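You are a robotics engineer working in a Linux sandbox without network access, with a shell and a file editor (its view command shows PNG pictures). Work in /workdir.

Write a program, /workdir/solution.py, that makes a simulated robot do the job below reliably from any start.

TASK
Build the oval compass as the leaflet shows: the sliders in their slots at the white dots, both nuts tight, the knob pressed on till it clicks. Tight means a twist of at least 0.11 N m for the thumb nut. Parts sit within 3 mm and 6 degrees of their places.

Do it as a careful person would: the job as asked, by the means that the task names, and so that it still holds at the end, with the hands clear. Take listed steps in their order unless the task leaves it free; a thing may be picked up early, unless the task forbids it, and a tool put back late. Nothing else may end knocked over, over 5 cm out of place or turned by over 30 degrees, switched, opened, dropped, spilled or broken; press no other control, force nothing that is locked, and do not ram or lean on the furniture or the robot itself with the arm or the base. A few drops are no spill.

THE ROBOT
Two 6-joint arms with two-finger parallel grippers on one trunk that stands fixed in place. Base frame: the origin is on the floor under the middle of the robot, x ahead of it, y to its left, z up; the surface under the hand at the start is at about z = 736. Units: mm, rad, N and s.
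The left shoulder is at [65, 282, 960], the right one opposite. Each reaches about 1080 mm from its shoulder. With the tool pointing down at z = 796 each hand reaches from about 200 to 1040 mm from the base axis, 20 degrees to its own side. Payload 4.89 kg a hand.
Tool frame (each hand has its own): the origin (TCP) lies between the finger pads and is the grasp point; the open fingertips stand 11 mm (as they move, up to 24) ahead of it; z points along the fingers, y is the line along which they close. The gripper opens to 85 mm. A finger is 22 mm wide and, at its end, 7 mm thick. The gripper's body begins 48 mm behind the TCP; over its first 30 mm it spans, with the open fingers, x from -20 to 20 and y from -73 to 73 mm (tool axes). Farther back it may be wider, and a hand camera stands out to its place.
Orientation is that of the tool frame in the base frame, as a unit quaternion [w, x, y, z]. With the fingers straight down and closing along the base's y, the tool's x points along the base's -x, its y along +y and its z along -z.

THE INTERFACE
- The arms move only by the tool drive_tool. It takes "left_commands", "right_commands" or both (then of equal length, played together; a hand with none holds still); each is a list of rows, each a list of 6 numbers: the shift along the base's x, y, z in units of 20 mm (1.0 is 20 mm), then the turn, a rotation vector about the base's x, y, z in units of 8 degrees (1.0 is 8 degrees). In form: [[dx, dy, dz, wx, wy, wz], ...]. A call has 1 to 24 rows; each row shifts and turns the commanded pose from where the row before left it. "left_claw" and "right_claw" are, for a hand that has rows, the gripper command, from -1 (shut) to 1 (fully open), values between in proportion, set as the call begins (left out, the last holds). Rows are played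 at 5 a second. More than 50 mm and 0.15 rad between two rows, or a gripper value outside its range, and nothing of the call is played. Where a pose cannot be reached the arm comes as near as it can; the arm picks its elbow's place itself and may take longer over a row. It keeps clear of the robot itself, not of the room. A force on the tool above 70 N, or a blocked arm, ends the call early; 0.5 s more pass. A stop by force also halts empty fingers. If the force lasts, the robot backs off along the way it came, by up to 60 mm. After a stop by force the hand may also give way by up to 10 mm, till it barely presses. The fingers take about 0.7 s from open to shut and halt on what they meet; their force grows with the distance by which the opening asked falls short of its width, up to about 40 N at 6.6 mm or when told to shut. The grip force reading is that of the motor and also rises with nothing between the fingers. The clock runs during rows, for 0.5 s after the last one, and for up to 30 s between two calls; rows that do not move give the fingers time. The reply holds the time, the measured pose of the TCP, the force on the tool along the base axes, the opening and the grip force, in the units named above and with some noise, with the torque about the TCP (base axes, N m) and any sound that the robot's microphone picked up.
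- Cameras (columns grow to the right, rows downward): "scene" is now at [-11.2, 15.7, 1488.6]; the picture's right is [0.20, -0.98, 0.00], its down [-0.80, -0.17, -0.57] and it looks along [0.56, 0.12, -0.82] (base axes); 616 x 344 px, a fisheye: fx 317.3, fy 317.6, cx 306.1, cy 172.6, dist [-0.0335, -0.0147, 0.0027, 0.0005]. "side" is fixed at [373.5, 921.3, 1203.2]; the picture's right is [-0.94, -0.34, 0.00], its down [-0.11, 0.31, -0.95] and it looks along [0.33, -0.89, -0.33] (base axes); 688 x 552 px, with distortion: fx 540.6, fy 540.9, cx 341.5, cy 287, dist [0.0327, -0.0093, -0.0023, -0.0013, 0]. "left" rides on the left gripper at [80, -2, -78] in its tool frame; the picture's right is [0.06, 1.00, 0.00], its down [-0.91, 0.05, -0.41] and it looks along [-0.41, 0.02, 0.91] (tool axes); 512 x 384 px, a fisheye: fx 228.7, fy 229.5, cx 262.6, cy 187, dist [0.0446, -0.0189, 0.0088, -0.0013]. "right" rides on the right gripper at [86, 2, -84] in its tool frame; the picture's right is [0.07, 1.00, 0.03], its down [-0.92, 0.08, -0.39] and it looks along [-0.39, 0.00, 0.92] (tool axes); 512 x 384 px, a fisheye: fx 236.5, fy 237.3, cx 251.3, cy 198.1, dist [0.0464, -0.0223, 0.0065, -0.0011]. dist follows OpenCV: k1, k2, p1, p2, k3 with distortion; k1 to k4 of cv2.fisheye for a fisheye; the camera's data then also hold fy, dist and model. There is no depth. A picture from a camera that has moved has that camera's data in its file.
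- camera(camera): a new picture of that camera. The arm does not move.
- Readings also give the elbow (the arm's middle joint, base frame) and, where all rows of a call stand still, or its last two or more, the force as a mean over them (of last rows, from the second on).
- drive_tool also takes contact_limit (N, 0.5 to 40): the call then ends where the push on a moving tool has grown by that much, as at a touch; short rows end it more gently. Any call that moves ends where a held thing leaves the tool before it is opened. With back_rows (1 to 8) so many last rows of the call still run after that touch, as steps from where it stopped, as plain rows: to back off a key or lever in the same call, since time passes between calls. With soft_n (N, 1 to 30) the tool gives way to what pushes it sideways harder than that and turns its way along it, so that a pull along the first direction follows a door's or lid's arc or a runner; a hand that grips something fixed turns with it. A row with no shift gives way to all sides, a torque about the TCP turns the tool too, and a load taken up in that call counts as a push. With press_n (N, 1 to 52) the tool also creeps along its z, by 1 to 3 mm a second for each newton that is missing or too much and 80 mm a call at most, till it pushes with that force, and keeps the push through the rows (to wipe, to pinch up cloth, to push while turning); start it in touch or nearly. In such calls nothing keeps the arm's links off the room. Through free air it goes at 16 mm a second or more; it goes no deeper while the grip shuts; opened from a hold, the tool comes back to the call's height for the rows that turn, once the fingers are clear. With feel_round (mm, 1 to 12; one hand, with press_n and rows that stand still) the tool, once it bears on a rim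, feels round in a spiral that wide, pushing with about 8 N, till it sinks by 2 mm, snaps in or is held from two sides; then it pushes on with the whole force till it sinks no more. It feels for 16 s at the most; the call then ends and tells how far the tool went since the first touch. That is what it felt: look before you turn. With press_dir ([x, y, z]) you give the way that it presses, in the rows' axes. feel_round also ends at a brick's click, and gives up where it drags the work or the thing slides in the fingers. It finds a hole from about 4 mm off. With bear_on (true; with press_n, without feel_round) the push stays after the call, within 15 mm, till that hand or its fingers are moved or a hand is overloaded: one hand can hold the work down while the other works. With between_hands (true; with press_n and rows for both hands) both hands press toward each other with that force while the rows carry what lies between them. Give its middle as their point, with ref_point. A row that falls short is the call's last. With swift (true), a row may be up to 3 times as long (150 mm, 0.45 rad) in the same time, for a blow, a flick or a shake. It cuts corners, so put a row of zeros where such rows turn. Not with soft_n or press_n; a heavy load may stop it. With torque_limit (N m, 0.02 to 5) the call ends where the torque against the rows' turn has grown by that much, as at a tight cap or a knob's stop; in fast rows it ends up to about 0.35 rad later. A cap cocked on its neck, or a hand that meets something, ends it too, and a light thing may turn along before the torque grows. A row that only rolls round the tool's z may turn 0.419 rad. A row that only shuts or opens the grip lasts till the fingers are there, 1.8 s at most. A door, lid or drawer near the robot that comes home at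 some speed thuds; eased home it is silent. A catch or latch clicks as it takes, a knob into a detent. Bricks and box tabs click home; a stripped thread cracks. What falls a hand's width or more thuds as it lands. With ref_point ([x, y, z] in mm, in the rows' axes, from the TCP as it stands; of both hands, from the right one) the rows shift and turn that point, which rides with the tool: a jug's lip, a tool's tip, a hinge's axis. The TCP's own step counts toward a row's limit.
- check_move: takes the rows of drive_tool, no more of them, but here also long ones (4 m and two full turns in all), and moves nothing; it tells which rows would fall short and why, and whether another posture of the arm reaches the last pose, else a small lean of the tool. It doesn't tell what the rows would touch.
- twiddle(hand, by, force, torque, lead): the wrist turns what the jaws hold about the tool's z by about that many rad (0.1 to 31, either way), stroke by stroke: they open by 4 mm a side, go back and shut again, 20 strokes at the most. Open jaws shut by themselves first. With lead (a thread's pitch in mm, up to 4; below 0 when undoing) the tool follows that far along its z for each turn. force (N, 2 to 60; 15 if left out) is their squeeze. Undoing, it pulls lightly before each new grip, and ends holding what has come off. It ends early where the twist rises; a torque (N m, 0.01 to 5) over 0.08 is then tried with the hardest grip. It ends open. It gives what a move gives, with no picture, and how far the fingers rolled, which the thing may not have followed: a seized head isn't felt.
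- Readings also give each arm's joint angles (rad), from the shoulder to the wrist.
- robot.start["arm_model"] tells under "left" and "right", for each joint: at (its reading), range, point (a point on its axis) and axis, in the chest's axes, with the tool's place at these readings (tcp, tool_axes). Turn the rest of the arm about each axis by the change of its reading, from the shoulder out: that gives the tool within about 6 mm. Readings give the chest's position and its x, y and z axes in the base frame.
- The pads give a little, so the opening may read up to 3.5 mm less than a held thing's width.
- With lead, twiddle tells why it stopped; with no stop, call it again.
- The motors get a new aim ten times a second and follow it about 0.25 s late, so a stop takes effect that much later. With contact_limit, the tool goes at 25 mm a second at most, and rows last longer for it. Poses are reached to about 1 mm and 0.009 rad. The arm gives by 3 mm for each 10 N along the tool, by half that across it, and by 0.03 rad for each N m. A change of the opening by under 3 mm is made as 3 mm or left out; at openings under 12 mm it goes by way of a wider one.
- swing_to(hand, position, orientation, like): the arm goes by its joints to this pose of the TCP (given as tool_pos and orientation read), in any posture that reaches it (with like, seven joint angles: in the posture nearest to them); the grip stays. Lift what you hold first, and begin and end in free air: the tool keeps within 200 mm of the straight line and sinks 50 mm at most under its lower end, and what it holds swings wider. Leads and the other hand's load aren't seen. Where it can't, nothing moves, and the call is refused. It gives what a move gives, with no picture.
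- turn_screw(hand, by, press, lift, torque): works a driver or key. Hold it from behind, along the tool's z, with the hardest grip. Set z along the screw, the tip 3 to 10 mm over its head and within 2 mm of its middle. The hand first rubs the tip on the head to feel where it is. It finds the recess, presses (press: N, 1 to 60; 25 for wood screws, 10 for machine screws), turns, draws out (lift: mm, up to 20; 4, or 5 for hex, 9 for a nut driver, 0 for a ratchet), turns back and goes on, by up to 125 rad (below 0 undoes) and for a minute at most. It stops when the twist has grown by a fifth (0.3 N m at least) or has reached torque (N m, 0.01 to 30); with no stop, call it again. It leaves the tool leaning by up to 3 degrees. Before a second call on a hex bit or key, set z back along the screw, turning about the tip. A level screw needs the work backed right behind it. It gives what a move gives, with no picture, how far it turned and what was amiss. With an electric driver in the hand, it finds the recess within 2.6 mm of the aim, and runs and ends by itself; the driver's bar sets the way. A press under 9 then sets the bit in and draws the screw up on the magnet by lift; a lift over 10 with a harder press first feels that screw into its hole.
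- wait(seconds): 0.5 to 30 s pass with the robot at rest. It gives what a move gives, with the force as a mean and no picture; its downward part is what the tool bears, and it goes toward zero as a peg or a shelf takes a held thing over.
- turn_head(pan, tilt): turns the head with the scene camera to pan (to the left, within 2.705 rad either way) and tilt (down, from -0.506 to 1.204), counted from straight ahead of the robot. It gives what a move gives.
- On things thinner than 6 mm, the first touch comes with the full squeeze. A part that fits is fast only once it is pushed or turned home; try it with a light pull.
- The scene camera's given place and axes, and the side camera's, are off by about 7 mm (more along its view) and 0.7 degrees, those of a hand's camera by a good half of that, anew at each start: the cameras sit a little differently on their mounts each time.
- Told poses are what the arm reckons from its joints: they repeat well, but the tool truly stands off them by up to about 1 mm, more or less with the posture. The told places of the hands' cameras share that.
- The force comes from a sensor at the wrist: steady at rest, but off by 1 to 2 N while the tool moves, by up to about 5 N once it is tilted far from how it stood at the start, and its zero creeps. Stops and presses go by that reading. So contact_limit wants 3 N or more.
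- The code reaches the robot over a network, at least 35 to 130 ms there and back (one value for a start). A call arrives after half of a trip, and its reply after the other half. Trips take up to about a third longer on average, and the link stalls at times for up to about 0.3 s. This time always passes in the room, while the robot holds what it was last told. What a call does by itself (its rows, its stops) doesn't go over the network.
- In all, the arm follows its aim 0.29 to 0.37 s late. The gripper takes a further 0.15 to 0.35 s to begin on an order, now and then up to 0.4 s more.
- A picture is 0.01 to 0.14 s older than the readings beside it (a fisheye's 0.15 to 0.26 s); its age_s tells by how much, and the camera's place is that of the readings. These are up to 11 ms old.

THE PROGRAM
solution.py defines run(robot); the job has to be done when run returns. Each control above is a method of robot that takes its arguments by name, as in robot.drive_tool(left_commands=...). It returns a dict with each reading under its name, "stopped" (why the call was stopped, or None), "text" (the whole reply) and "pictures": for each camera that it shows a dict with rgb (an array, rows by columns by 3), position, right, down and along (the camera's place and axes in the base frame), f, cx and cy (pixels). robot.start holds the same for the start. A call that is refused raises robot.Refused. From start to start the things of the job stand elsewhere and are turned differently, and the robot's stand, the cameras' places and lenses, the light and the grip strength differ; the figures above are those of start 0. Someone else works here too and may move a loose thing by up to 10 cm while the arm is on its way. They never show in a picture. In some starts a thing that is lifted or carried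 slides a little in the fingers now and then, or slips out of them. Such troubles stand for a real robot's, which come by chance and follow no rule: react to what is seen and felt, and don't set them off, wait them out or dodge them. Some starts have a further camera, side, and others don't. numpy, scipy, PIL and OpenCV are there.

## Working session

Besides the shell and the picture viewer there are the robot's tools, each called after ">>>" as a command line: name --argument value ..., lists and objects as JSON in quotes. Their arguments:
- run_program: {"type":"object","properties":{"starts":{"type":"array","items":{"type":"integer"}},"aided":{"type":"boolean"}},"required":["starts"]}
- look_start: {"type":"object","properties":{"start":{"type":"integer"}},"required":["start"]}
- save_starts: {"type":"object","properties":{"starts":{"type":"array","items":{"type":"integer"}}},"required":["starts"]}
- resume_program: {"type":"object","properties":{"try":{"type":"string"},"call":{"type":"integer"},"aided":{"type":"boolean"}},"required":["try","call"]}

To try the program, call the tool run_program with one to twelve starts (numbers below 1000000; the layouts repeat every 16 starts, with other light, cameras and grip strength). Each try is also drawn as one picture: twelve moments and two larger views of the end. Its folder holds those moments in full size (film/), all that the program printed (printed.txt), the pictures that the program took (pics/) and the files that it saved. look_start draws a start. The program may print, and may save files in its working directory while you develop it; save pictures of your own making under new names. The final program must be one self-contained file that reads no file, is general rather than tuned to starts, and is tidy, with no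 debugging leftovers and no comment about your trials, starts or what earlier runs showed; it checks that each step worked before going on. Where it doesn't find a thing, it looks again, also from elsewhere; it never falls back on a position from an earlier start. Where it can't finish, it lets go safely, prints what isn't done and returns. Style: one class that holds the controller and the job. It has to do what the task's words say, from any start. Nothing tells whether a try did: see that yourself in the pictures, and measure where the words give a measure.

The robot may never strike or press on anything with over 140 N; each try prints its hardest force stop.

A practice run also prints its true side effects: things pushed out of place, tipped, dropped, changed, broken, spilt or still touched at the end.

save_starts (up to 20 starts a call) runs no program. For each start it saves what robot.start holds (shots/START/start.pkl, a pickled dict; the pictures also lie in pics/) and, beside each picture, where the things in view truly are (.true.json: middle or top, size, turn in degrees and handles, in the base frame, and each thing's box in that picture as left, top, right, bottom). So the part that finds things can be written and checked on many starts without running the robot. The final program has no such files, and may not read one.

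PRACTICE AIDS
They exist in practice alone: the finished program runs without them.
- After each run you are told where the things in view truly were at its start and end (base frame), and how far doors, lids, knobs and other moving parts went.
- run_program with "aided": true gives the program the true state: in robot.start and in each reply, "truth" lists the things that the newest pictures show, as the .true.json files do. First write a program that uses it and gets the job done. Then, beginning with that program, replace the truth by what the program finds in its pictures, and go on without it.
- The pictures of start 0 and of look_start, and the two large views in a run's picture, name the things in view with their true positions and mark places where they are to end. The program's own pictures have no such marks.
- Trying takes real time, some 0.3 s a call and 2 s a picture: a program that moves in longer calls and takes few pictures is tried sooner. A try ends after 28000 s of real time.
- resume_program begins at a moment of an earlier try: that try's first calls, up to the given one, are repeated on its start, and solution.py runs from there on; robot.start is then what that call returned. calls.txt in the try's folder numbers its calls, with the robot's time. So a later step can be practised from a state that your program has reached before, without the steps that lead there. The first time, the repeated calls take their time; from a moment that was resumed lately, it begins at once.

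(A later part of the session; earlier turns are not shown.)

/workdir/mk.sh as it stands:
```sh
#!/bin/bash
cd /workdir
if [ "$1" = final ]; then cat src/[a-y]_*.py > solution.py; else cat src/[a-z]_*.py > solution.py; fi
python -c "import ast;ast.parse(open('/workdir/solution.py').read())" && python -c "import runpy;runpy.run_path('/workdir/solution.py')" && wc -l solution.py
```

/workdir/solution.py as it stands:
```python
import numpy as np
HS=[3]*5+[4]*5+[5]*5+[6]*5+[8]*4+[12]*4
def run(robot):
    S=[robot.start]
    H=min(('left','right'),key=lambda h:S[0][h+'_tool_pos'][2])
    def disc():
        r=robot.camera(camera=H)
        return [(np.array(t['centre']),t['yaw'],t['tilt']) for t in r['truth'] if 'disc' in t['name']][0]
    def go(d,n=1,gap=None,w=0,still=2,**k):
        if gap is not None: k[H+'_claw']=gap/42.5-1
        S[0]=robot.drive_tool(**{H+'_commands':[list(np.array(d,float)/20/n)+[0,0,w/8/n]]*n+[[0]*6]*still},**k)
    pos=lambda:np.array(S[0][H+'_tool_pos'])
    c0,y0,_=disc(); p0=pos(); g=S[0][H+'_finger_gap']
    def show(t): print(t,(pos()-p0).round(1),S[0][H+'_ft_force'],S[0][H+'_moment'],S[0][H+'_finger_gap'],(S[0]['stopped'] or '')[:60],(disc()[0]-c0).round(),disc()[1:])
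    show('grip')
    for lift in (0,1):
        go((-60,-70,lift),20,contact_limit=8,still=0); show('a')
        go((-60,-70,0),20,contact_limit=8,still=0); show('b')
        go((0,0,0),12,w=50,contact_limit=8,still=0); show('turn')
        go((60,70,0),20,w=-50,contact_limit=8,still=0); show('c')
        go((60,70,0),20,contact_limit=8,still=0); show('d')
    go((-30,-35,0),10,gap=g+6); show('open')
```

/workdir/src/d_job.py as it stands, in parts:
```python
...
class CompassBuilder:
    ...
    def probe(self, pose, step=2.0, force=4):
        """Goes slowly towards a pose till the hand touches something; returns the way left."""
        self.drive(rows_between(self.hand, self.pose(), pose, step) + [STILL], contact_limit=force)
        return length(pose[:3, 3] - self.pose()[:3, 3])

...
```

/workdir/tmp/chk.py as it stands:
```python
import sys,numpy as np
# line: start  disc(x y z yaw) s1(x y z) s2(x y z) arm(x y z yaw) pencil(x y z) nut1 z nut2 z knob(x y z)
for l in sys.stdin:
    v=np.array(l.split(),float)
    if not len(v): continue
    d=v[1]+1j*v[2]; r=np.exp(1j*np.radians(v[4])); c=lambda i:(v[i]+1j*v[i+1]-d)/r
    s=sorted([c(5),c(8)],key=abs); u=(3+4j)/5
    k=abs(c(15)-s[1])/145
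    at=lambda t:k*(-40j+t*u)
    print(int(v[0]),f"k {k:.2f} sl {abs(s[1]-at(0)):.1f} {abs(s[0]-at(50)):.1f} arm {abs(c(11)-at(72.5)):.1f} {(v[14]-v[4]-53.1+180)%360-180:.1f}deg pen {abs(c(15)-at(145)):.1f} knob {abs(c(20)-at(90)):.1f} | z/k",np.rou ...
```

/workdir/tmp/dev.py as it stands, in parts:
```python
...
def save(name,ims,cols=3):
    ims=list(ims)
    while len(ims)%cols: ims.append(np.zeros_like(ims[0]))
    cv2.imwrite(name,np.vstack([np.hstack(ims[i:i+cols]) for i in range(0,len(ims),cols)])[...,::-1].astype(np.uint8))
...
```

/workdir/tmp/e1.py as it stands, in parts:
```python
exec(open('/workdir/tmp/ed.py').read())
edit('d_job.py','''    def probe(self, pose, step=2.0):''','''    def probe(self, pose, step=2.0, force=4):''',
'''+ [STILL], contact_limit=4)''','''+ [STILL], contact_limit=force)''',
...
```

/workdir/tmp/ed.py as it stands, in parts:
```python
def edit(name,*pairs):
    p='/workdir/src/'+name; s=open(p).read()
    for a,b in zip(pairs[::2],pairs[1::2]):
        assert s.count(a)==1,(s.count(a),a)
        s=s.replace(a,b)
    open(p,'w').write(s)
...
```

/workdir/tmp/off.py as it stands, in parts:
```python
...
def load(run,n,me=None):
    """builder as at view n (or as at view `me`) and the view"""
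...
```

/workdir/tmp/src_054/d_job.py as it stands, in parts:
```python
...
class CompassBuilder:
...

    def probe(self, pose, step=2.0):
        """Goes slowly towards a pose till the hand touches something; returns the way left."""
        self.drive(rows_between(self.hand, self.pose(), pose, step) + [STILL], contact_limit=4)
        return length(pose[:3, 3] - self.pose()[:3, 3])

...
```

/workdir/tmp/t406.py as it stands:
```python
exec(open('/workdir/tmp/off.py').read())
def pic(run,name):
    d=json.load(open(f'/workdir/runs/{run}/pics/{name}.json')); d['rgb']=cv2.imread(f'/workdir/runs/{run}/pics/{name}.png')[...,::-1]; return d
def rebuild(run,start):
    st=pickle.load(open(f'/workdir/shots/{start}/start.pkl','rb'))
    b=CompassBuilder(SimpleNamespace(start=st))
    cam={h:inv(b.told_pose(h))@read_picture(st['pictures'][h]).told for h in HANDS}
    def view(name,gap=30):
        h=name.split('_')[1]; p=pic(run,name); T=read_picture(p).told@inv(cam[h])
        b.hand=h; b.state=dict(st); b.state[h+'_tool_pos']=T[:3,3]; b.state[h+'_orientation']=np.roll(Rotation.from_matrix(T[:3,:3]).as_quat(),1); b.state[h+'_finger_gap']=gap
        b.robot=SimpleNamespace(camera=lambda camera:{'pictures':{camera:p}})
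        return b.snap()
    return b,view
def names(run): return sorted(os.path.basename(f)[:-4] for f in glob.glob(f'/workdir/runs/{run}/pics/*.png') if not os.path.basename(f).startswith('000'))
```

```bash
cd /workdir && ./mk.sh final && awk 'length>104' solution.py; python tmp/unused.py; grep -n "force=\|LIFT" solution.py
```

```text
1918 solution.py
unused method __init__
unused globals {'run'}
attempt undefined {'trouble'}
827:LIFT, PENCIL_LIFT = 12, 62  # the pencil must leave its holder even if it slides in the fingers
922:    def probe(self, pose, step=2.0, force=4):
1588:        self.rise(PENCIL_LIFT if from_holder else LIFT, step=6.0)
1600:        self.travel(raised(pose @ self.grip.tool, PENCIL_LIFT if self.held is self.pencil else LIFT))
```

```bash
cd /workdir && python - <<'EOF'
exec(open('tmp/ed.py').read())
edit('d_job.py','def probe(self, pose, step=2.0, force=4):','def probe(self, pose, step=2.0):','contact_limit=force)','contact_limit=4)')
EOF
./mk.sh final && grep -n "probe(" solution.py | cut -c1-140
```

```text
1918 solution.py
922:    def probe(self, pose, step=2.0):
1542:            self.probe(tools[0], 3.0)
1558:        if self.probe(tool, 3.0) < 4:
1561:            self.probe(shift(25 * ahead) @ tool)
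1578:        if self.probe(pose, 3.0) > 3.5:
1601:        return self.probe(raised(pose @ self.grip.tool, -6)) - 6
1639:        if self.probe(raised(aim, depth + 4), 4.0) > 3:
1642:        self.probe(raised(aim, -6 if on_stud else -0.5), 1.5)
1669:        self.probe(pose @ inv(start) @ self.pose())
1723:            self.probe(shift(-run_in * self.scale * self.on(self.disc, seat)[:3, 0]) @ self.pose(), 3.0)
1777:            if self.probe(self.round_nut(nut, 0.0)) > 3:
1854:        if not 0.5 < self.probe(raised(top, -5), 1.5) < 10:
```

>>> run_program --starts '[417,424,425,426,427,428,429,430,431,432,433,434]'

```text
start 417: the program ran to its end; ended at 979 s after 447 calls; force stops 0; side effects: none; picture: runs/073_start417/film.png
truly, at the start (base frame, mm): slotted disc middle [811.0, 299.0, 745.0], turned 167.0 degrees; stud slider middle [670.0, 244.0, 751.0], turned 150.0 degrees; stud slider middle [674.0, -80.0, 751.0], turned 0.0 degrees; drawing arm middle [611.0, 103.0, 745.0], turned -84.0 degrees; collared pencil middle [931.0, 15.0, 791.0], turned -58.0 degrees; thumb nut middle [730.0, 70.0, 744.0], turned -17.0 degrees; thumb nut middle [898.0, 117.0, 744.0], turned 171.0 degrees; guide knob middle [787.0, 79.0, 746.0], turned -45.0 degrees; stem cap middle [622.0, 541.0, 763.0], turned -84.0 degrees; arm rest middle [683.0, 425.0, 745.0], turned -53.0 degrees; stem cap middle [618.0, 576.0, 763.0], turned -84.0 degrees; stem cap middle [666.0, 545.0, 763.0], turned -84.0 degrees; stem cap middle [662.0, 581.0, 763.0], turned -84.0 degrees; stem cap middle [615.0, 612.0, 763.0], turned -84.0 degrees; peg block middle [640.0, 579.0, 748.0], turned -84.0 degrees; stem cap middle [658.0, 617.0, 763.0], turned -84.0 degrees
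truly, at the end (base frame, mm): slotted disc middle [630.0, 124.0, 745.0], turned 166.0 degrees; stud slider middle [641.0, 164.0, 759.0], turned -104.0 degrees; stud slider middle [601.0, 132.0, 759.0], turned -16.0 degrees; drawing arm middle [582.0, 116.0, 762.0], turned -140.0 degrees; collared pencil middle [525.0, 68.0, 776.0], turned -83.0 degrees; thumb nut middle [601.0, 132.0, 767.0], turned 165.0 degrees; thumb nut middle [641.0, 164.0, 767.0], turned -4.0 degrees; guide knob middle [569.0, 105.0, 772.0], turned 83.0 degrees; stem cap middle [666.0, 545.0, 763.0], turned -84.0 degrees; peg block middle [640.0, 579.0, 748.0], turned -84.0 degrees; arm rest middle [683.0, 425.0, 745.0], turned -53.0 degrees; lead tube middle [764.0, 591.0, 776.0], turned -42.0 degrees; set case middle [725.0, -433.0, 741.0], turned -90.0 degrees; lead tube middle [798.0, 561.0, 776.0], turned -42.0 degrees; set case middle [702.0, -337.0, 741.0], turned -87.0 degrees; lead tube middle [793.0, 623.0, 776.0], turned -42.0 degrees
arm: the arm does not sit in the fingers as it was taken
The compass is built.

start 424: the program ran to its end; ended at 878 s after 403 calls; force stops 0; side effects: none; picture: runs/073_start424/film.png
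truly, at the start (base frame, mm): slotted disc middle [846.0, 107.0, 743.0], turned -137.0 degrees; stud slider middle [869.0, -54.0, 750.0], turned 35.0 degrees; stud slider middle [699.0, -215.0, 750.0], turned 33.0 degrees; drawing arm middle [750.0, 104.0, 747.0], turned -77.0 degrees; collared pencil middle [928.0, -157.0, 790.0], turned -78.0 degrees; thumb nut middle [772.0, -56.0, 742.0], turned 144.0 degrees; thumb nut middle [802.0, -182.0, 742.0], turned -51.0 degrees; guide knob middle [588.0, 65.0, 744.0], turned 87.0 degrees; set case middle [650.0, -448.0, 740.0], turned -84.0 degrees; arm rest middle [813.0, 322.0, 743.0], turned -76.0 degrees; case lid middle [873.0, -487.0, 742.0], turned -94.0 degrees; stem cap middle [724.0, 450.0, 762.0], turned -131.0 degrees; pencil holder middle [928.0, -157.0, 754.0], turned -78.0 degrees; set case middle [662.0, -549.0, 740.0], turned -95.0 degrees; stem cap middle [691.0, 479.0, 762.0], turned -131.0 degrees; stem cap middle [748.0, 477.0, 762.0], turned -131.0 degrees
truly, at the end (base frame, mm): slotted disc middle [705.0, 48.0, 743.0], turned -137.0 degrees; stud slider middle [677.0, 79.0, 758.0], turned -48.0 degrees; stud slider middle [682.0, 27.0, 758.0], turned 40.0 degrees; drawing arm middle [684.0, 3.0, 761.0], turned -85.0 degrees; collared pencil middle [690.0, -73.0, 775.0], turned -69.0 degrees; thumb nut middle [677.0, 79.0, 766.0], turned 169.0 degrees; thumb nut middle [682.0, 27.0, 766.0], turned -37.0 degrees; guide knob middle [686.0, -16.0, 770.0], turned 137.0 degrees; set case middle [662.0, -549.0, 740.0], turned -95.0 degrees; set case middle [650.0, -448.0, 740.0], turned -84.0 degrees; stem cap middle [691.0, 479.0, 762.0], turned -131.0 degrees; stem cap middle [714.0, 506.0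, 762.0], turned -131.0 degrees; stem cap middle [738.0, 533.0, 762.0], turned -131.0 degrees; stem cap middle [724.0, 450.0, 762.0], turned -131.0 degrees; peg block middle [731.0, 492.0, 747.0], turned -131.0 degrees; stem cap middle [748.0, 477.0, 762.0], turned -131.0 degrees
The compass is built.

start 425: the program ran to its end; ended at 865 s after 410 calls; force stops 1, the hardest at 70 N; side effects: none; picture: runs/073_start425/film.png
truly, at the start (base frame, mm): slotted disc middle [499.0, 215.0, 752.0], turned 152.0 degrees; stud slider middle [671.0, 161.0, 758.0], turned -10.0 degrees; stud slider middle [797.0, 106.0, 758.0], turned 165.0 degrees; drawing arm middle [852.0, 235.0, 753.0], turned -70.0 degrees; collared pencil middle [844.0, 54.0, 795.0], turned -71.0 degrees; thumb nut middle [524.0, 69.0, 751.0], turned -105.0 degrees; thumb nut middle [705.0, 3.0, 751.0], turned -104.0 degrees; guide knob middle [640.0, 218.0, 753.0], turned 5.0 degrees; arm rest middle [662.0, 413.0, 753.0], turned -82.0 degrees; stem cap middle [597.0, 577.0, 772.0], turned -88.0 degrees; lead tube middle [771.0, 600.0, 784.0], turned -134.0 degrees; lead tube middle [801.0, 571.0, 784.0], turned -134.0 degrees; stem cap middle [553.0, 575.0, 772.0], turned -88.0 degrees; stem cap middle [596.0, 613.0, 772.0], turned -88.0 degrees; lead tube middle [741.0, 630.0, 784.0], turned -134.0 degrees; stem cap middle [552.0, 611.0, 772.0], turned -88.0 degrees
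truly, at the end (base frame, mm): slotted disc middle [531.0, 176.0, 752.0], turned 151.0 degrees; stud slider middle [550.0, 209.0, 766.0], turned 59.0 degrees; stud slider middle [506.0, 190.0, 766.0], turned -31.0 degrees; drawing arm middle [486.0, 182.0, 768.0], turned -156.0 degrees; collared pencil middle [422.0, 153.0, 781.0], turned 117.0 degrees; thumb nut middle [550.0, 209.0, 773.0], turned -170.0 degrees; thumb nut middle [506.0, 190.0, 773.0], turned -167.0 degrees; guide knob middle [471.0, 175.0, 777.0], turned -178.0 degrees; stem cap middle [553.0, 575.0, 772.0], turned -88.0 degrees; stem cap middle [552.0, 611.0, 772.0], turned -88.0 degrees; stem cap middle [551.0, 647.0, 772.0], turned -88.0 degrees; stem cap middle [597.0, 577.0, 772.0], turned -88.0 degrees; stem cap middle [596.0, 613.0, 772.0], turned -88.0 degrees; peg block middle [574.0, 612.0, 757.0], turned -88.0 degrees; stem cap middle [595.0, 649.0, 772.0], turned -88.0 degrees; arm rest middle [662.0, 413.0, 753.0], turned -82.0 degrees
pencil: the pencil left the fingers
pencil: the pencil left the fingers
The compass is built.

start 426: the program ran to its end; ended at 852 s after 383 calls; force stops 0; side effects: none; picture: runs/073_start426/film.png
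truly, at the start (base frame, mm): slotted disc middle [820.0, 2.0, 750.0], turned -106.0 degrees; stud slider middle [758.0, -121.0, 756.0], turned -167.0 degrees; stud slider middle [757.0, -229.0, 756.0], turned -90.0 degrees; drawing arm middle [775.0, 212.0, 750.0], turned 152.0 degrees; collared pencil middle [834.0, -122.0, 793.0], turned -103.0 degrees; thumb nut middle [572.0, -34.0, 749.0], turned 83.0 degrees; thumb nut middle [655.0, -34.0, 749.0], turned 163.0 degrees; guide knob middle [636.0, -85.0, 751.0], turned -173.0 degrees; lead tube middle [802.0, 419.0, 780.0], turned -74.0 degrees; arm rest middle [855.0, 332.0, 751.0], turned -69.0 degrees; set case middle [640.0, -447.0, 747.0], turned -93.0 degrees; lead tube middle [791.0, 460.0, 780.0], turned -74.0 degrees; lead tube middle [842.0, 430.0, 780.0], turned -74.0 degrees; stem cap middle [666.0, 478.0, 769.0], turned -92.0 degrees; stem cap middle [710.0, 477.0, 769.0], turned -92.0 degrees; lead tube middle [830.0, 471.0, 780.0], turned -74.0 degrees
truly, at the end (base frame, mm): slotted disc middle [682.0, 77.0, 750.0], turned -102.0 degrees; stud slider middle [644.0, 85.0, 763.0], turned 168.0 degrees; stud slider middle [675.0, 50.0, 763.0], turned -102.0 degrees; drawing arm middle [689.0, 33.0, 766.0], turned -50.0 degrees; collared pencil middle [735.0, -20.0, 779.0], turned -111.0 degrees; thumb nut middle [675.0, 50.0, 771.0], turned -179.0 degrees; thumb nut middle [644.0, 85.0, 771.0], turned -45.0 degrees; guide knob middle [700.0, 20.0, 775.0], turned 20.0 degrees; set case middle [591.0, -562.0, 747.0], turned -86.0 degrees; stem cap middle [668.0, 550.0, 769.0], turned -92.0 degrees; stem cap middle [667.0, 514.0, 769.0], turned -92.0 degrees; stem cap middle [666.0, 478.0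, 769.0], turned -92.0 degrees; set case middle [640.0, -447.0, 747.0], turned -93.0 degrees; peg block middle [689.0, 513.0, 754.0], turned -92.0 degrees; lead tube middle [802.0, 419.0, 780.0], turned -74.0 degrees; lead tube middle [830.0, 471.0, 780.0], turned -74.0 degrees
The compass is built.

start 427: the program ran to its end; ended at 909 s after 408 calls; force stops 0; side effects: none; picture: runs/073_start427/film.png
truly, at the start (base frame, mm): slotted disc middle [814.0, 137.0, 749.0], turned -135.0 degrees; stud slider middle [774.0, -172.0, 755.0], turned -129.0 degrees; stud slider middle [588.0, -128.0, 755.0], turned 103.0 degrees; drawing arm middle [769.0, -5.0, 754.0], turned -92.0 degrees; collared pencil middle [938.0, -41.0, 796.0], turned -109.0 degrees; thumb nut middle [730.0, -16.0, 748.0], turned -155.0 degrees; thumb nut middle [843.0, -72.0, 748.0], turned -149.0 degrees; guide knob middle [584.0, 19.0, 750.0], turned 52.0 degrees; arm rest middle [802.0, 364.0, 749.0], turned -93.0 degrees; lead tube middle [813.0, 460.0, 778.0], turned -31.0 degrees; lead tube middle [776.0, 482.0, 778.0], turned -31.0 degrees; stem cap middle [627.0, 476.0, 767.0], turned -123.0 degrees; stem cap middle [647.0, 506.0, 767.0], turned -123.0 degrees; lead tube middle [834.0, 496.0, 778.0], turned -31.0 degrees; lead tube middle [797.0, 518.0, 778.0], turned -31.0 degrees; set case middle [747.0, -406.0, 745.0], turned -92.0 degrees
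truly, at the end (base frame, mm): slotted disc middle [655.0, 126.0, 749.0], turned -135.0 degrees; stud slider middle [625.0, 155.0, 764.0], turned 134.0 degrees; stud slider middle [634.0, 103.0, 764.0], turned 45.0 degrees; drawing arm middle [637.0, 79.0, 766.0], turned -81.0 degrees; collared pencil middle [649.0, 3.0, 781.0], turned -97.0 degrees; thumb nut middle [625.0, 155.0, 772.0], turned 163.0 degrees; thumb nut middle [634.0, 103.0, 772.0], turned -180.0 degrees; guide knob middle [640.0, 60.0, 776.0], turned 81.0 degrees; stem cap middle [590.0, 500.0, 767.0], turned -123.0 degrees; stem cap middle [610.0, 530.0, 767.0], turned -123.0 degrees; stem cap middle [630.0, 560.0, 767.0], turned -123.0 degrees; stem cap middle [627.0, 476.0, 767.0], turned -123.0 degrees; stem cap middle [647.0, 506.0, 767.0], turned -123.0 degrees; peg block middle [628.0, 518.0, 752.0], turned -123.0 degrees; stem cap middle [666.0, 536.0, 767.0], turned -123.0 degrees; lead tube middle [776.0, 482.0, 778.0], turned -31.0 degrees
first slider: the jaws did not close on the slider
The compass is built.

start 428: the program ran to its end; ended at 986 s after 439 calls; force stops 0; side effects: none; picture: runs/073_start428/film.png
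truly, at the start (base frame, mm): slotted disc middle [891.0, 87.0, 740.0], turned -39.0 degrees; stud slider middle [674.0, 38.0, 746.0], turned -86.0 degrees; stud slider middle [789.0, -214.0, 746.0], turned -49.0 degrees; drawing arm middle [830.0, 21.0, 752.0], turned -117.0 degrees; collared pencil middle [874.0, -156.0, 786.0], turned -89.0 degrees; thumb nut middle [634.0, -53.0, 739.0], turned -54.0 degrees; thumb nut middle [867.0, -262.0, 739.0], turned 83.0 degrees; guide knob middle [687.0, -54.0, 741.0], turned 55.0 degrees; stem cap middle [662.0, 398.0, 758.0], turned -46.0 degrees; arm rest middle [775.0, 314.0, 740.0], turned -98.0 degrees; stem cap middle [694.0, 429.0, 758.0], turned -46.0 degrees; stem cap middle [637.0, 424.0, 758.0], turned -46.0 degrees; stem cap middle [669.0, 455.0, 758.0], turned -46.0 degrees; lead tube middle [784.0, 464.0, 773.0], turned -82.0 degrees; peg block middle [653.0, 439.0, 743.0], turned -46.0 degrees; stem cap middle [612.0, 450.0, 758.0], turned -46.0 degrees
truly, at the end (base frame, mm): slotted disc middle [601.0, 177.0, 740.0], turned -62.0 degrees; stud slider middle [566.0, 158.0, 755.0], turned 28.0 degrees; stud slider middle [616.0, 149.0, 754.0], turned 118.0 degrees; drawing arm middle [640.0, 146.0, 757.0], turned -9.0 degrees; collared pencil middle [714.0, 135.0, 771.0], turned -85.0 degrees; thumb nut middle [566.0, 158.0, 763.0], turned -178.0 degrees; thumb nut middle [616.0, 149.0, 762.0], turned -55.0 degrees; guide knob middle [658.0, 143.0, 767.0], turned 156.0 degrees; stem cap middle [612.0, 450.0, 758.0], turned -46.0 degrees; stem cap middle [644.0, 481.0, 758.0], turned -46.0 degrees; stem cap middle [637.0, 424.0, 758.0], turned -46.0 degrees; stem cap middle [669.0, 455.0, 758.0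], turned -46.0 degrees; peg block middle [653.0, 439.0, 743.0], turned -46.0 degrees; stem cap middle [662.0, 398.0, 758.0], turned -46.0 degrees; stem cap middle [694.0, 429.0, 758.0], turned -46.0 degrees; set case middle [710.0, -479.0, 736.0], turned -85.0 degrees
first slider: the jaws did not close on the slider
The compass is built.

start 429: the program ran to its end; ended at 906 s after 415 calls; force stops 0; side effects: none; picture: runs/073_start429/film.png
truly, at the start (base frame, mm): slotted disc middle [762.0, 190.0, 753.0], turned -39.0 degrees; stud slider middle [601.0, 20.0, 760.0], turned -4.0 degrees; stud slider middle [761.0, -82.0, 760.0], turned -89.0 degrees; drawing arm middle [847.0, 231.0, 765.0], turned -2.0 degrees; collared pencil middle [881.0, -13.0, 800.0], turned -83.0 degrees; thumb nut middle [953.0, 149.0, 752.0], turned -89.0 degrees; thumb nut middle [800.0, -133.0, 752.0], turned -13.0 degrees; guide knob middle [782.0, 33.0, 754.0], turned -4.0 degrees; stem cap middle [716.0, 512.0, 772.0], turned -61.0 degrees; stem cap middle [699.0, 544.0, 772.0], turned -61.0 degrees; stem cap middle [755.0, 533.0, 772.0], turned -61.0 degrees; stem cap middle [682.0, 575.0, 772.0], turned -61.0 degrees; stem cap middle [738.0, 565.0, 772.0], turned -61.0 degrees; peg block middle [718.0, 554.0, 757.0], turned -61.0 degrees; stem cap middle [720.0, 596.0, 772.0], turned -61.0 degrees; arm rest middle [894.0, 409.0, 753.0], turned -89.0 degrees
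truly, at the end (base frame, mm): slotted disc middle [653.0, 123.0, 753.0], turned -68.0 degrees; stud slider middle [616.0, 109.0, 768.0], turned 20.0 degrees; stud slider middle [665.0, 95.0, 768.0], turned -72.0 degrees; drawing arm middle [688.0, 88.0, 770.0], turned -16.0 degrees; collared pencil middle [760.0, 67.0, 784.0], turned -76.0 degrees; thumb nut middle [616.0, 109.0, 776.0], turned 19.0 degrees; thumb nut middle [665.0, 95.0, 776.0], turned 96.0 degrees; guide knob middle [705.0, 83.0, 780.0], turned -50.0 degrees; stem cap middle [699.0, 544.0, 772.0], turned -61.0 degrees; stem cap middle [716.0, 512.0, 772.0], turned -61.0 degrees; peg block middle [718.0, 554.0, 757.0], turned -61.0 degrees; stem cap middle [738.0, 565.0, 772.0], turned -61.0 degrees; stem cap middle [755.0, 533.0, 772.0], turned -61.0 degrees; set case middle [792.0, -455.0, 750.0], turned -82.0 degrees
The compass is built.

start 430: the program ran to its end; ended at 857 s after 378 calls; force stops 0; side effects: none; picture: runs/073_start430/film.png
truly, at the start (base frame, mm): slotted disc middle [583.0, 25.0, 754.0], turned -14.0 degrees; stud slider middle [664.0, -72.0, 760.0], turned 120.0 degrees; stud slider middle [718.0, -104.0, 760.0], turned 63.0 degrees; drawing arm middle [877.0, -11.0, 754.0], turned -1.0 degrees; collared pencil middle [915.0, -150.0, 798.0], turned -62.0 degrees; thumb nut middle [789.0, -125.0, 753.0], turned 100.0 degrees; thumb nut middle [633.0, -127.0, 753.0], turned 60.0 degrees; guide knob middle [735.0, 24.0, 758.0], turned -68.0 degrees; stem cap middle [713.0, 425.0, 773.0], turned -125.0 degrees; stem cap middle [677.0, 450.0, 773.0], turned -125.0 degrees; arm rest middle [803.0, 227.0, 755.0], turned -108.0 degrees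; set case middle [654.0, -465.0, 751.0], turned -100.0 degrees; stem cap middle [733.0, 454.0, 773.0], turned -125.0 degrees; stem cap middle [697.0, 480.0, 773.0], turned -125.0 degrees; peg block middle [715.0, 467.0, 758.0], turned -125.0 degrees; stem cap middle [754.0, 484.0, 773.0], turned -125.0 degrees
truly, at the end (base frame, mm): slotted disc middle [578.0, 26.0, 754.0], turned -6.0 degrees; stud slider middle [575.0, -12.0, 768.0], turned -96.0 degrees; stud slider middle [610.0, 24.0, 768.0], turned -6.0 degrees; drawing arm middle [625.0, 41.0, 770.0], turned 48.0 degrees; collared pencil middle [673.0, 95.0, 784.0], turned -25.0 degrees; thumb nut middle [610.0, 24.0, 775.0], turned -112.0 degrees; thumb nut middle [575.0, -12.0, 776.0], turned -160.0 degrees; guide knob middle [636.0, 54.0, 780.0], turned -40.0 degrees; set case middle [649.0, -576.0, 751.0], turned -85.0 degrees; stem cap middle [677.0, 450.0, 773.0], turned -125.0 degrees; set case middle [654.0, -465.0, 751.0], turned -100.0 degrees; stem cap middle [697.0, 480.0, 773.0], turned -125.0 degrees; stem cap middle [718.0, 509.0, 773.0], turned -125.0 degrees; stem cap middle [713.0, 425.0, 773.0], turned -125.0 degrees; peg block middle [715.0, 467.0, 758.0], turned -125.0 degrees; stem cap middle [733.0, 454.0, 773.0], turned -125.0 degrees
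arm: the arm left the fingers
The compass is built.

start 431: the program ran to its end; ended at 928 s after 439 calls; force stops 0; side effects: none; picture: runs/073_start431/film.png
truly, at the start (base frame, mm): slotted disc middle [785.0, -11.0, 746.0], turned -29.0 degrees; stud slider middle [643.0, -165.0, 751.0], turned 97.0 degrees; stud slider middle [670.0, -97.0, 751.0], turned 126.0 degrees; drawing arm middle [679.0, 205.0, 758.0], turned 116.0 degrees; collared pencil middle [909.0, -201.0, 788.0], turned -79.0 degrees; thumb nut middle [653.0, -43.0, 745.0], turned -26.0 degrees; thumb nut middle [626.0, 51.0, 745.0], turned -140.0 degrees; guide knob middle [738.0, -197.0, 746.0], turned -44.0 degrees; arm rest middle [704.0, 222.0, 747.0], turned -123.0 degrees; set case middle [652.0, -520.0, 743.0], turned -91.0 degrees; stem cap middle [655.0, 396.0, 765.0], turned -87.0 degrees; stem cap middle [611.0, 394.0, 765.0], turned -87.0 degrees; case lid middle [843.0, -501.0, 745.0], turned -84.0 degrees; stem cap middle [653.0, 432.0, 765.0], turned -87.0 degrees; stem cap middle [609.0, 430.0, 765.0], turned -87.0 degrees; set case middle [670.0, -606.0, 743.0], turned -91.0 degrees
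truly, at the end (base frame, mm): slotted disc middle [728.0, 30.0, 746.0], turned -56.0 degrees; stud slider middle [744.0, 7.0, 759.0], turned 124.0 degrees; stud slider middle [697.0, 9.0, 759.0], turned -146.0 degrees; drawing arm middle [766.0, 6.0, 761.0], turned -2.0 degrees; collared pencil middle [834.0, 3.0, 774.0], turned -69.0 degrees; thumb nut middle [697.0, 9.0, 766.0], turned -115.0 degrees; thumb nut middle [744.0, 7.0, 766.0], turned 157.0 degrees; guide knob middle [783.0, 6.0, 770.0], turned -178.0 degrees; stem cap middle [607.0, 466.0, 765.0], turned -87.0 degrees; stem cap middle [609.0, 430.0, 765.0], turned -87.0 degrees; stem cap middle [651.0, 468.0, 765.0], turned -87.0 degrees; stem cap middle [611.0, 394.0, 765.0], turned -87.0 degrees; stem cap middle [653.0, 432.0, 765.0], turned -87.0 degrees; set case middle [652.0, -520.0, 743.0], turned -91.0 degrees; peg block middle [631.0, 431.0, 750.0], turned -87.0 degrees; stem cap middle [655.0, 396.0, 765.0], turned -87.0 degrees
The compass is built.

start 432: the program ran to its end; ended at 918 s after 410 calls; force stops 0; side effects: none; picture: runs/073_start432/film.png
truly, at the start (base frame, mm): slotted disc middle [915.0, 199.0, 744.0], turned -2.0 degrees; stud slider middle [778.0, 159.0, 751.0], turned -134.0 degrees; stud slider middle [506.0, 56.0, 751.0], turned 107.0 degrees; drawing arm middle [604.0, 100.0, 745.0], turned -100.0 degrees; collared pencil middle [904.0, 25.0, 792.0], turned -118.0 degrees; thumb nut middle [817.0, -25.0, 743.0], turned 115.0 degrees; thumb nut middle [631.0, -87.0, 743.0], turned -121.0 degrees; guide knob middle [686.0, 127.0, 745.0], turned -164.0 degrees; stem cap middle [719.0, 476.0, 762.0], turned -87.0 degrees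; stem cap middle [717.0, 512.0, 762.0], turned -87.0 degrees; stem cap middle [763.0, 478.0, 762.0], turned -87.0 degrees; arm rest middle [786.0, 323.0, 744.0], turned -80.0 degrees; stem cap middle [761.0, 514.0, 762.0], turned -87.0 degrees; stem cap middle [715.0, 548.0, 762.0], turned -87.0 degrees; peg block middle [739.0, 513.0, 747.0], turned -87.0 degrees; stem cap middle [759.0, 550.0, 762.0], turned -87.0 degrees
truly, at the end (base frame, mm): slotted disc middle [708.0, 24.0, 744.0], turned 54.0 degrees; stud slider middle [743.0, -1.0, 759.0], turned 144.0 degrees; stud slider middle [727.0, 51.0, 759.0], turned 52.0 degrees; drawing arm middle [720.0, 73.0, 762.0], turned 107.0 degrees; collared pencil middle [697.0, 147.0, 776.0], turned -133.0 degrees; thumb nut middle [743.0, -1.0, 768.0], turned -138.0 degrees; thumb nut middle [727.0, 51.0, 767.0], turned 8.0 degrees; guide knob middle [714.0, 91.0, 772.0], turned 178.0 degrees; stem cap middle [715.0, 548.0, 762.0], turned -87.0 degrees; stem cap middle [717.0, 512.0, 762.0], turned -87.0 degrees; stem cap middle [719.0, 476.0, 762.0], turned -87.0 degrees; set case middle [717.0, -488.0, 740.0], turned -89.0 degrees; peg block middle [739.0, 513.0, 747.0], turned -87.0 degrees; stem cap middle [759.0, 550.0, 762.0], turned -87.0 degrees; stem cap middle [761.0, 514.0, 762.0], turned -87.0 degrees; stem cap middle [763.0, 478.0, 762.0], turned -87.0 degrees
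disc: the jaws did not close on the disc
The compass is built.

start 433: the program ran to its end; ended at 896 s after 395 calls; force stops 0; side effects: none; picture: runs/073_start433/film.png
truly, at the start (base frame, mm): slotted disc middle [811.0, 299.0, 745.0], turned 167.0 degrees; stud slider middle [670.0, 244.0, 751.0], turned 150.0 degrees; stud slider middle [674.0, -80.0, 751.0], turned 0.0 degrees; drawing arm middle [611.0, 103.0, 745.0], turned -84.0 degrees; collared pencil middle [931.0, 15.0, 791.0], turned -58.0 degrees; thumb nut middle [730.0, 70.0, 744.0], turned -17.0 degrees; thumb nut middle [898.0, 117.0, 744.0], turned 171.0 degrees; guide knob middle [787.0, 79.0, 746.0], turned -45.0 degrees; arm rest middle [683.0, 425.0, 745.0], turned -53.0 degrees; stem cap middle [622.0, 541.0, 763.0], turned -84.0 degrees; stem cap middle [666.0, 545.0, 763.0], turned -84.0 degrees; stem cap middle [618.0, 576.0, 763.0], turned -84.0 degrees; stem cap middle [662.0, 581.0, 763.0], turned -84.0 degrees; peg block middle [640.0, 579.0, 748.0], turned -84.0 degrees; set case middle [702.0, -337.0, 741.0], turned -87.0 degrees; lead tube middle [798.0, 561.0, 776.0], turned -42.0 degrees
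truly, at the end (base frame, mm): slotted disc middle [637.0, 154.0, 745.0], turned -174.0 degrees; stud slider middle [633.0, 196.0, 759.0], turned -84.0 degrees; stud slider middle [607.0, 151.0, 759.0], turned 2.0 degrees; drawing arm middle [594.0, 132.0, 762.0], turned -122.0 degrees; collared pencil middle [556.0, 68.0, 776.0], turned -67.0 degrees; thumb nut middle [607.0, 151.0, 767.0], turned -172.0 degrees; thumb nut middle [633.0, 196.0, 767.0], turned 12.0 degrees; guide knob middle [585.0, 117.0, 772.0], turned 107.0 degrees; stem cap middle [622.0, 541.0, 763.0], turned -84.0 degrees; stem cap middle [666.0, 545.0, 763.0], turned -84.0 degrees; stem cap middle [662.0, 581.0, 763.0], turned -84.0 degrees; peg block middle [640.0, 579.0, 748.0], turned -84.0 degrees; arm rest middle [683.0, 425.0, 745.0], turned -53.0 degrees; lead tube middle [764.0, 591.0, 776.0], turned -42.0 degrees; set case middle [725.0, -433.0, 741.0], turned -90.0 degrees; lead tube middle [798.0, 561.0, 776.0], turned -42.0 degrees
The compass is built.

start 434: the program ran to its end; ended at 1010 s after 455 calls; force stops 0; side effects: none; picture: runs/073_start434/film.png
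truly, at the start (base frame, mm): slotted disc middle [912.0, 114.0, 755.0], turned -94.0 degrees; stud slider middle [769.0, -45.0, 761.0], turned 61.0 degrees; stud slider middle [711.0, -157.0, 761.0], turned 137.0 degrees; drawing arm middle [662.0, 82.0, 755.0], turned -150.0 degrees; collared pencil middle [1048.0, -105.0, 802.0], turned -90.0 degrees; thumb nut middle [807.0, -86.0, 754.0], turned 167.0 degrees; thumb nut middle [902.0, -179.0, 754.0], turned -63.0 degrees; guide knob middle [788.0, 30.0, 756.0], turned 55.0 degrees; arm rest middle [849.0, 299.0, 756.0], turned -83.0 degrees; set case middle [726.0, -456.0, 751.0], turned -100.0 degrees; stem cap middle [790.0, 419.0, 773.0], turned -56.0 degrees; stem cap middle [770.0, 449.0, 773.0], turned -56.0 degrees; stem cap middle [750.0, 479.0, 773.0], turned -56.0 degrees; stem cap middle [827.0, 444.0, 773.0], turned -56.0 degrees; peg block middle [788.0, 461.0, 758.0], turned -56.0 degrees; stem cap middle [807.0, 473.0, 773.0], turned -56.0 degrees
truly, at the end (base frame, mm): slotted disc middle [656.0, 105.0, 755.0], turned -90.0 degrees; stud slider middle [614.0, 105.0, 770.0], turned -1.0 degrees; stud slider middle [656.0, 74.0, 770.0], turned -90.0 degrees; drawing arm middle [675.0, 59.0, 772.0], turned -37.0 degrees; collared pencil middle [737.0, 12.0, 787.0], turned -82.0 degrees; thumb nut middle [614.0, 105.0, 778.0], turned 164.0 degrees; thumb nut middle [656.0, 74.0, 778.0], turned -113.0 degrees; guide knob middle [690.0, 48.0, 782.0], turned 74.0 degrees; stem cap middle [750.0, 479.0, 773.0], turned -56.0 degrees; set case middle [726.0, -456.0, 751.0], turned -100.0 degrees; set case middle [740.0, -563.0, 751.0], turned -93.0 degrees; stem cap middle [770.0, 449.0, 773.0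], turned -56.0 degrees; stem cap middle [787.0, 503.0, 773.0], turned -56.0 degrees; stem cap middle [790.0, 419.0, 773.0], turned -56.0 degrees; peg block middle [788.0, 461.0, 758.0], turned -56.0 degrees; stem cap middle [807.0, 473.0, 773.0], turned -56.0 degrees
knob: the knob left the fingers
The compass is built.
```

```bash
cd /workdir && cp -r src tmp/src_073 && python tmp/chk.py <<EOF
417 630 124 745 166 641 164 759 601 132 759 582 116 762 -140 525 68 776 767 767 569 105 772
424 705 48 743 -137 677 79 758 682 27 758 684 3 761 -85 690 -73 775 766 766 686 -16 770
425 531 176 752 151 550 209 766 506 190 766 486 182 768 -156 422 153 781 773 773 471 175 777
426 682 77 750 -102 644 85 763 675 50 763 689 33 766 -50 735 -20 779 771 771 700 20 775
427 655 126 749 -135 625 155 764 634 103 764 637 79 766 -81 649 3 781 772 772 640 60 776
428 601 177 740 -62 566 158 755 616 149 754 640 146 757 -9 714 135 771 763 762 658 143 767
429 653 123 753 -68 616 109 768 665 95 768 688 88 770 -16 760 67 784 776 776 705 83 780
430 578 26 754 -6 575 -12 768 610 24 768 625 41 770 48 673 95 784 775 776 636 54 780
431 728 30 746 -56 744 7 759 697 9 759 766 6 761 -2 834 3 774 766 766 783 6 770
432 708 24 744 54 743 -1 759 727 51 759 720 73 762 107 697 147 776 768 767 714 91 772
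433 637 154 745 -174 633 196 759 607 151 759 594 132 762 -122 556 68 776 767 767 585 117 772
434 656 105 755 -90 614 105 770 656 74 770 675 59 772 -37 737 12 787 778 778 690 48 782
EOF
python - <<'EOF'
exec(open('/workdir/tmp/t406.py').read())
ns=names('073_start425'); print(ns[-18:])
save('tmp/x.png',[cv2.resize(pic('073_start425',n)['rgb'].copy(),(384,288)) for n in ns[-16:]],4)
EOF
tail -62 runs/073_start425/calls.txt | awk '{printf "%s:%s:%s ",$1,$2,substr($4,1,1)}'; grep -i "stop\|force" runs/073_start425/calls.txt
```

```text
417 k 1.04 sl 1.0 1.3 arm 0.9 0.9deg pen 2.2 knob 1.5 | z/k [13.5 13.5 16.4 29.9 21.2 21.2 26. ]
424 k 1.05 sl 0.7 0.5 arm 0.4 -1.1deg pen 2.6 knob 0.8 | z/k [14.3 14.3 17.1 30.4 21.9 21.9 25.7]
425 k 0.96 sl 0.8 0.3 arm 0.9 -0.1deg pen 0.4 knob 0.9 | z/k [14.5 14.5 16.6 30.1 21.8 21.8 25.9]
426 k 0.96 sl 0.5 1.5 arm 1.3 -1.1deg pen 1.0 knob 1.2 | z/k [13.6 13.6 16.7 30.3 21.9 21.9 26.1]
427 k 1.06 sl 1.0 1.6 arm 1.4 0.9deg pen 2.4 knob 2.1 | z/k [14.1 14.1 16.  30.2 21.7 21.7 25.4]
428 k 1.03 sl 1.5 0.8 arm 1.5 -0.1deg pen 1.6 knob 1.7 | z/k [14.5 13.6 16.5 30.  22.3 21.3 26.1]
429 k 1.03 sl 2.0 0.9 arm 0.9 -1.1deg pen 2.0 knob 0.7 | z/k [14.5 14.5 16.4 30.  22.2 22.2 26.1]
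430 k 1.00 sl 2.2 2.4 arm 2.5 0.9deg pen 2.5 knob 2.0 | z/k [14. 14. 16. 30. 21. 22. 26.]
431 k 0.95 sl 0.4 0.5 arm 1.1 0.9deg pen 1.1 knob 2.0 | z/k [13.7 13.7 15.9 29.6 21.1 21.1 25.4]
432 k 1.07 sl 0.4 1.1 arm 0.2 -0.1deg pen 0.1 knob 0.3 | z/k [14.  14.  16.8 29.9 22.5 21.5 26.2]
433 k 1.03 sl 1.1 0.8 arm 1.2 -1.1deg pen 1.2 knob 1.6 | z/k [13.6 13.6 16.5 30.1 21.4 21.4 26.2]
434 k 1.06 sl 0.5 0.9 arm 0.3 -0.1deg pen 0.5 knob 0.4 | z/k [14.1 14.1 16.  30.1 21.6 21.6 25.4]
['365_left', '367_left', '377_left', '379_left', '387_left', '396_left', '407_left', '409_left', '411_left', '416_left', '422_left', '424_left', '432_left', '434_left', '440_left', '450_left', '452_left', '460_left']
349:739.2:d 350:740.7:d 351:742.3:d 352:743.9:d 353:746.1:d 354:748.0:d 355:748.8:d 356:750.4:d 357:753.7:d 358:753.7:c 359:758.3:d 360:758.4:c 361:761.6:d 362:761.7:c 363:765.3:d 364:769.7:d 365:771.3:d 366:774.6:d 367:774.6:c 368:778.0:d 369:779.8:d 370:781.4:d 371:784.1:d 372:784.1:c 373:786.6:d 374:786.7:c 375:790.5:d 376:793.0:d 377:794.6:d 378:795.6:d 379:797.0:d 380:798.6:d 381:801.7:d 382:801.7:c 383:804.2:d 384:804.3:c 385:808.1:d 386:810.5:d 387:812.2:d 388:813.6:d 389:818.5:d 390:818.5:c 391:823.5:d 392:825.2:d 393:826.8:d 394:828.4:d 395:832.7:d 396:834.1:d 397:836.1:d 398:840.8:d 399:840.8:c 400:843.5:d 401:843.5:c 402:848.3:d 403:850.7:d 404:852.2:d 405:853.2:d 406:854.7:d 407:856.3:d 408:860.4:d 409:860.5:c 410:865.4:d 
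```

View /workdir/tmp/x.png

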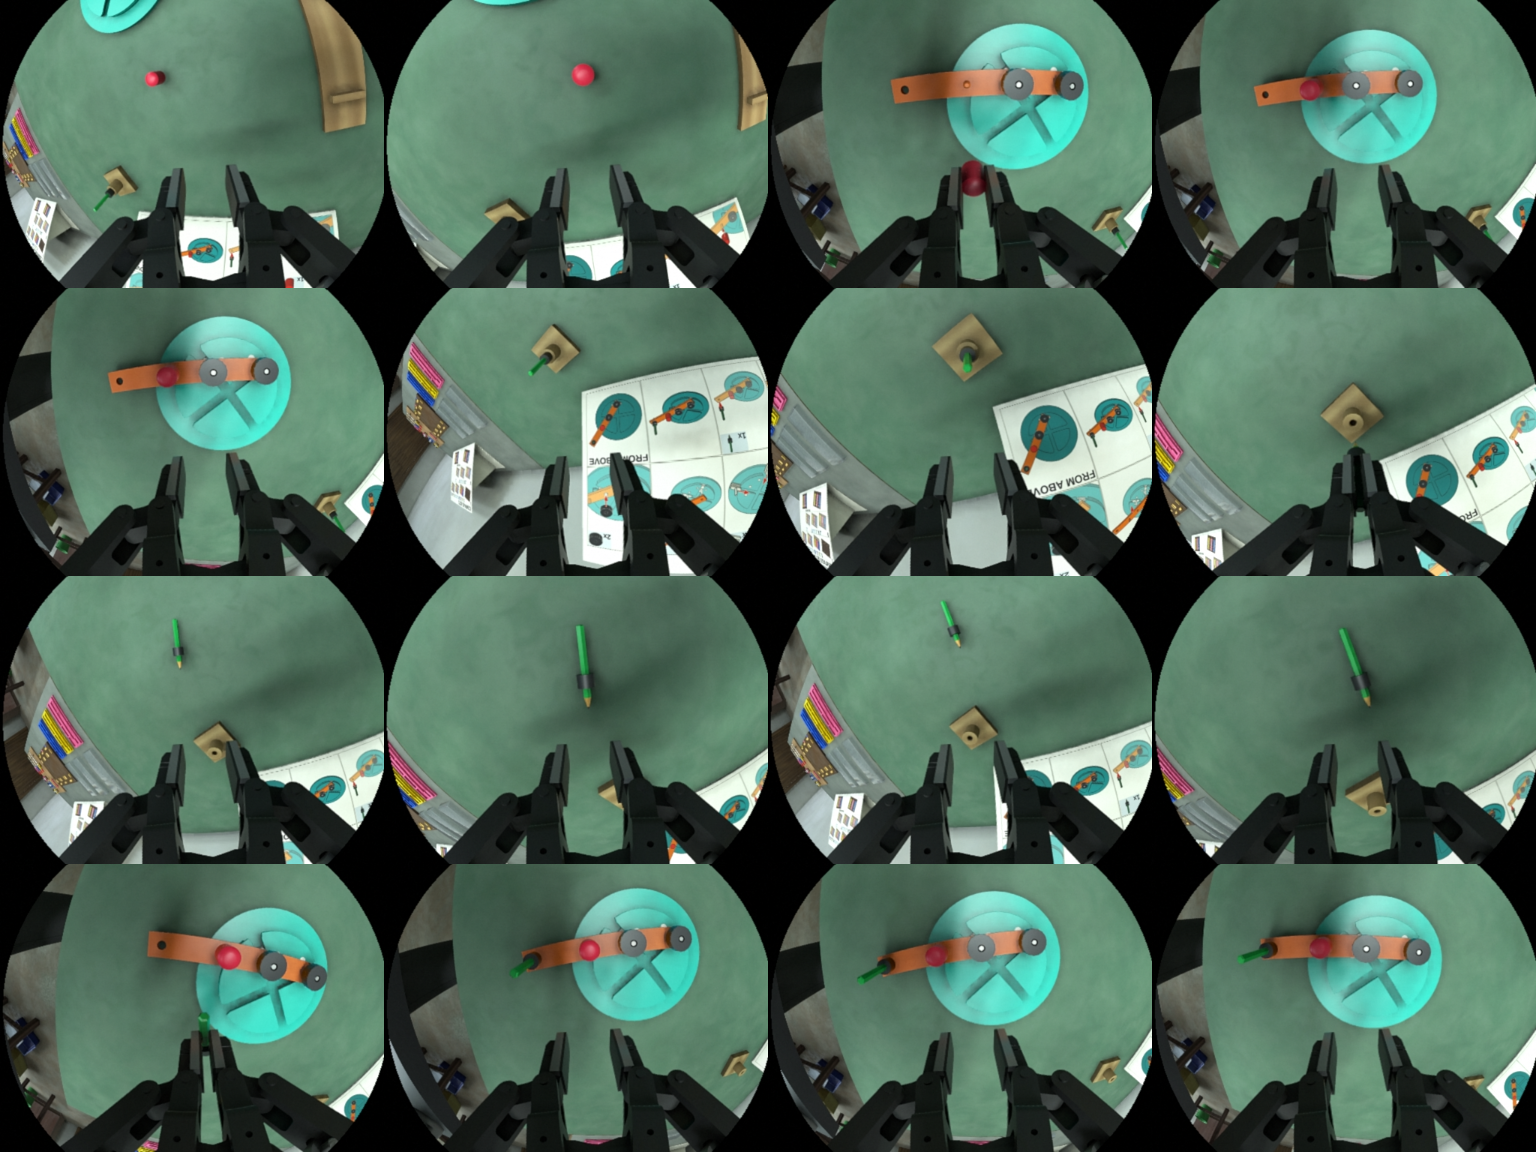

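```bash
cd /workdir && ./mk.sh
```

```text
1997 solution.py
```

>>> run_program --starts '[425]'

```text
start 425: the program ran to its end; ended at 770 s after 366 calls; force stops 0; side effects: none; picture: runs/074_start425/film.png
truly, at the start (base frame, mm): slotted disc middle [499.0, 215.0, 752.0], turned 152.0 degrees; stud slider middle [671.0, 161.0, 758.0], turned -10.0 degrees; stud slider middle [797.0, 106.0, 758.0], turned 165.0 degrees; drawing arm middle [852.0, 235.0, 753.0], turned -70.0 degrees; collared pencil middle [844.0, 54.0, 795.0], turned -71.0 degrees; thumb nut middle [524.0, 69.0, 751.0], turned -105.0 degrees; thumb nut middle [705.0, 3.0, 751.0], turned -104.0 degrees; guide knob middle [640.0, 218.0, 753.0], turned 5.0 degrees; arm rest middle [662.0, 413.0, 753.0], turned -82.0 degrees; stem cap middle [597.0, 577.0, 772.0], turned -88.0 degrees; lead tube middle [771.0, 600.0, 784.0], turned -134.0 degrees; lead tube middle [801.0, 571.0, 784.0], turned -134.0 degrees; stem cap middle [553.0, 575.0, 772.0], turned -88.0 degrees; stem cap middle [596.0, 613.0, 772.0], turned -88.0 degrees; lead tube middle [741.0, 630.0, 784.0], turned -134.0 degrees; stem cap middle [552.0, 611.0, 772.0], turned -88.0 degrees
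truly, at the end (base frame, mm): slotted disc middle [536.0, 178.0, 752.0], turned 167.0 degrees; stud slider middle [545.0, 215.0, 766.0], turned 78.0 degrees; stud slider middle [509.0, 184.0, 766.0], turned -17.0 degrees; drawing arm middle [493.0, 171.0, 768.0], turned -140.0 degrees; collared pencil middle [440.0, 126.0, 781.0], turned -141.0 degrees; thumb nut middle [545.0, 215.0, 773.0], turned -146.0 degrees; thumb nut middle [509.0, 184.0, 773.0], turned 178.0 degrees; guide knob middle [480.0, 160.0, 777.0], turned 173.0 degrees; stem cap middle [553.0, 575.0, 772.0], turned -88.0 degrees; stem cap middle [552.0, 611.0, 772.0], turned -88.0 degrees; stem cap middle [551.0, 647.0, 772.0], turned -88.0 degrees; stem cap middle [597.0, 577.0, 772.0], turned -88.0 degrees; stem cap middle [596.0, 613.0, 772.0], turned -88.0 degrees; peg block middle [574.0, 612.0, 757.0], turned -88.0 degrees; stem cap middle [595.0, 649.0, 772.0], turned -88.0 degrees; arm rest middle [662.0, 413.0, 753.0], turned -82.0 degrees
The compass is built.
views 70 real 668 cpu 32
```

```bash
cd /workdir && cat > solution.py <<'EOF'
def run(robot):
    s=robot.start
    print({k:v for k,v in s.items() if k in('stopped','heard','time') or k.startswith('left_') and 'joint' not in k})
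    robot.camera(camera='left')
EOF
python - <<'EOF'
import json
for n in ('422','424','432','434'): print(json.load(open(f'/workdir/runs/073_start425/pics/{n}_left.json'))['position'])
EOF
```

```text
[706.4, 144.3, 985.7]
[654.7, 69.4, 899.9]
[734.1, 150.7, 985.6]
[662.3, 90.1, 900.2]
```

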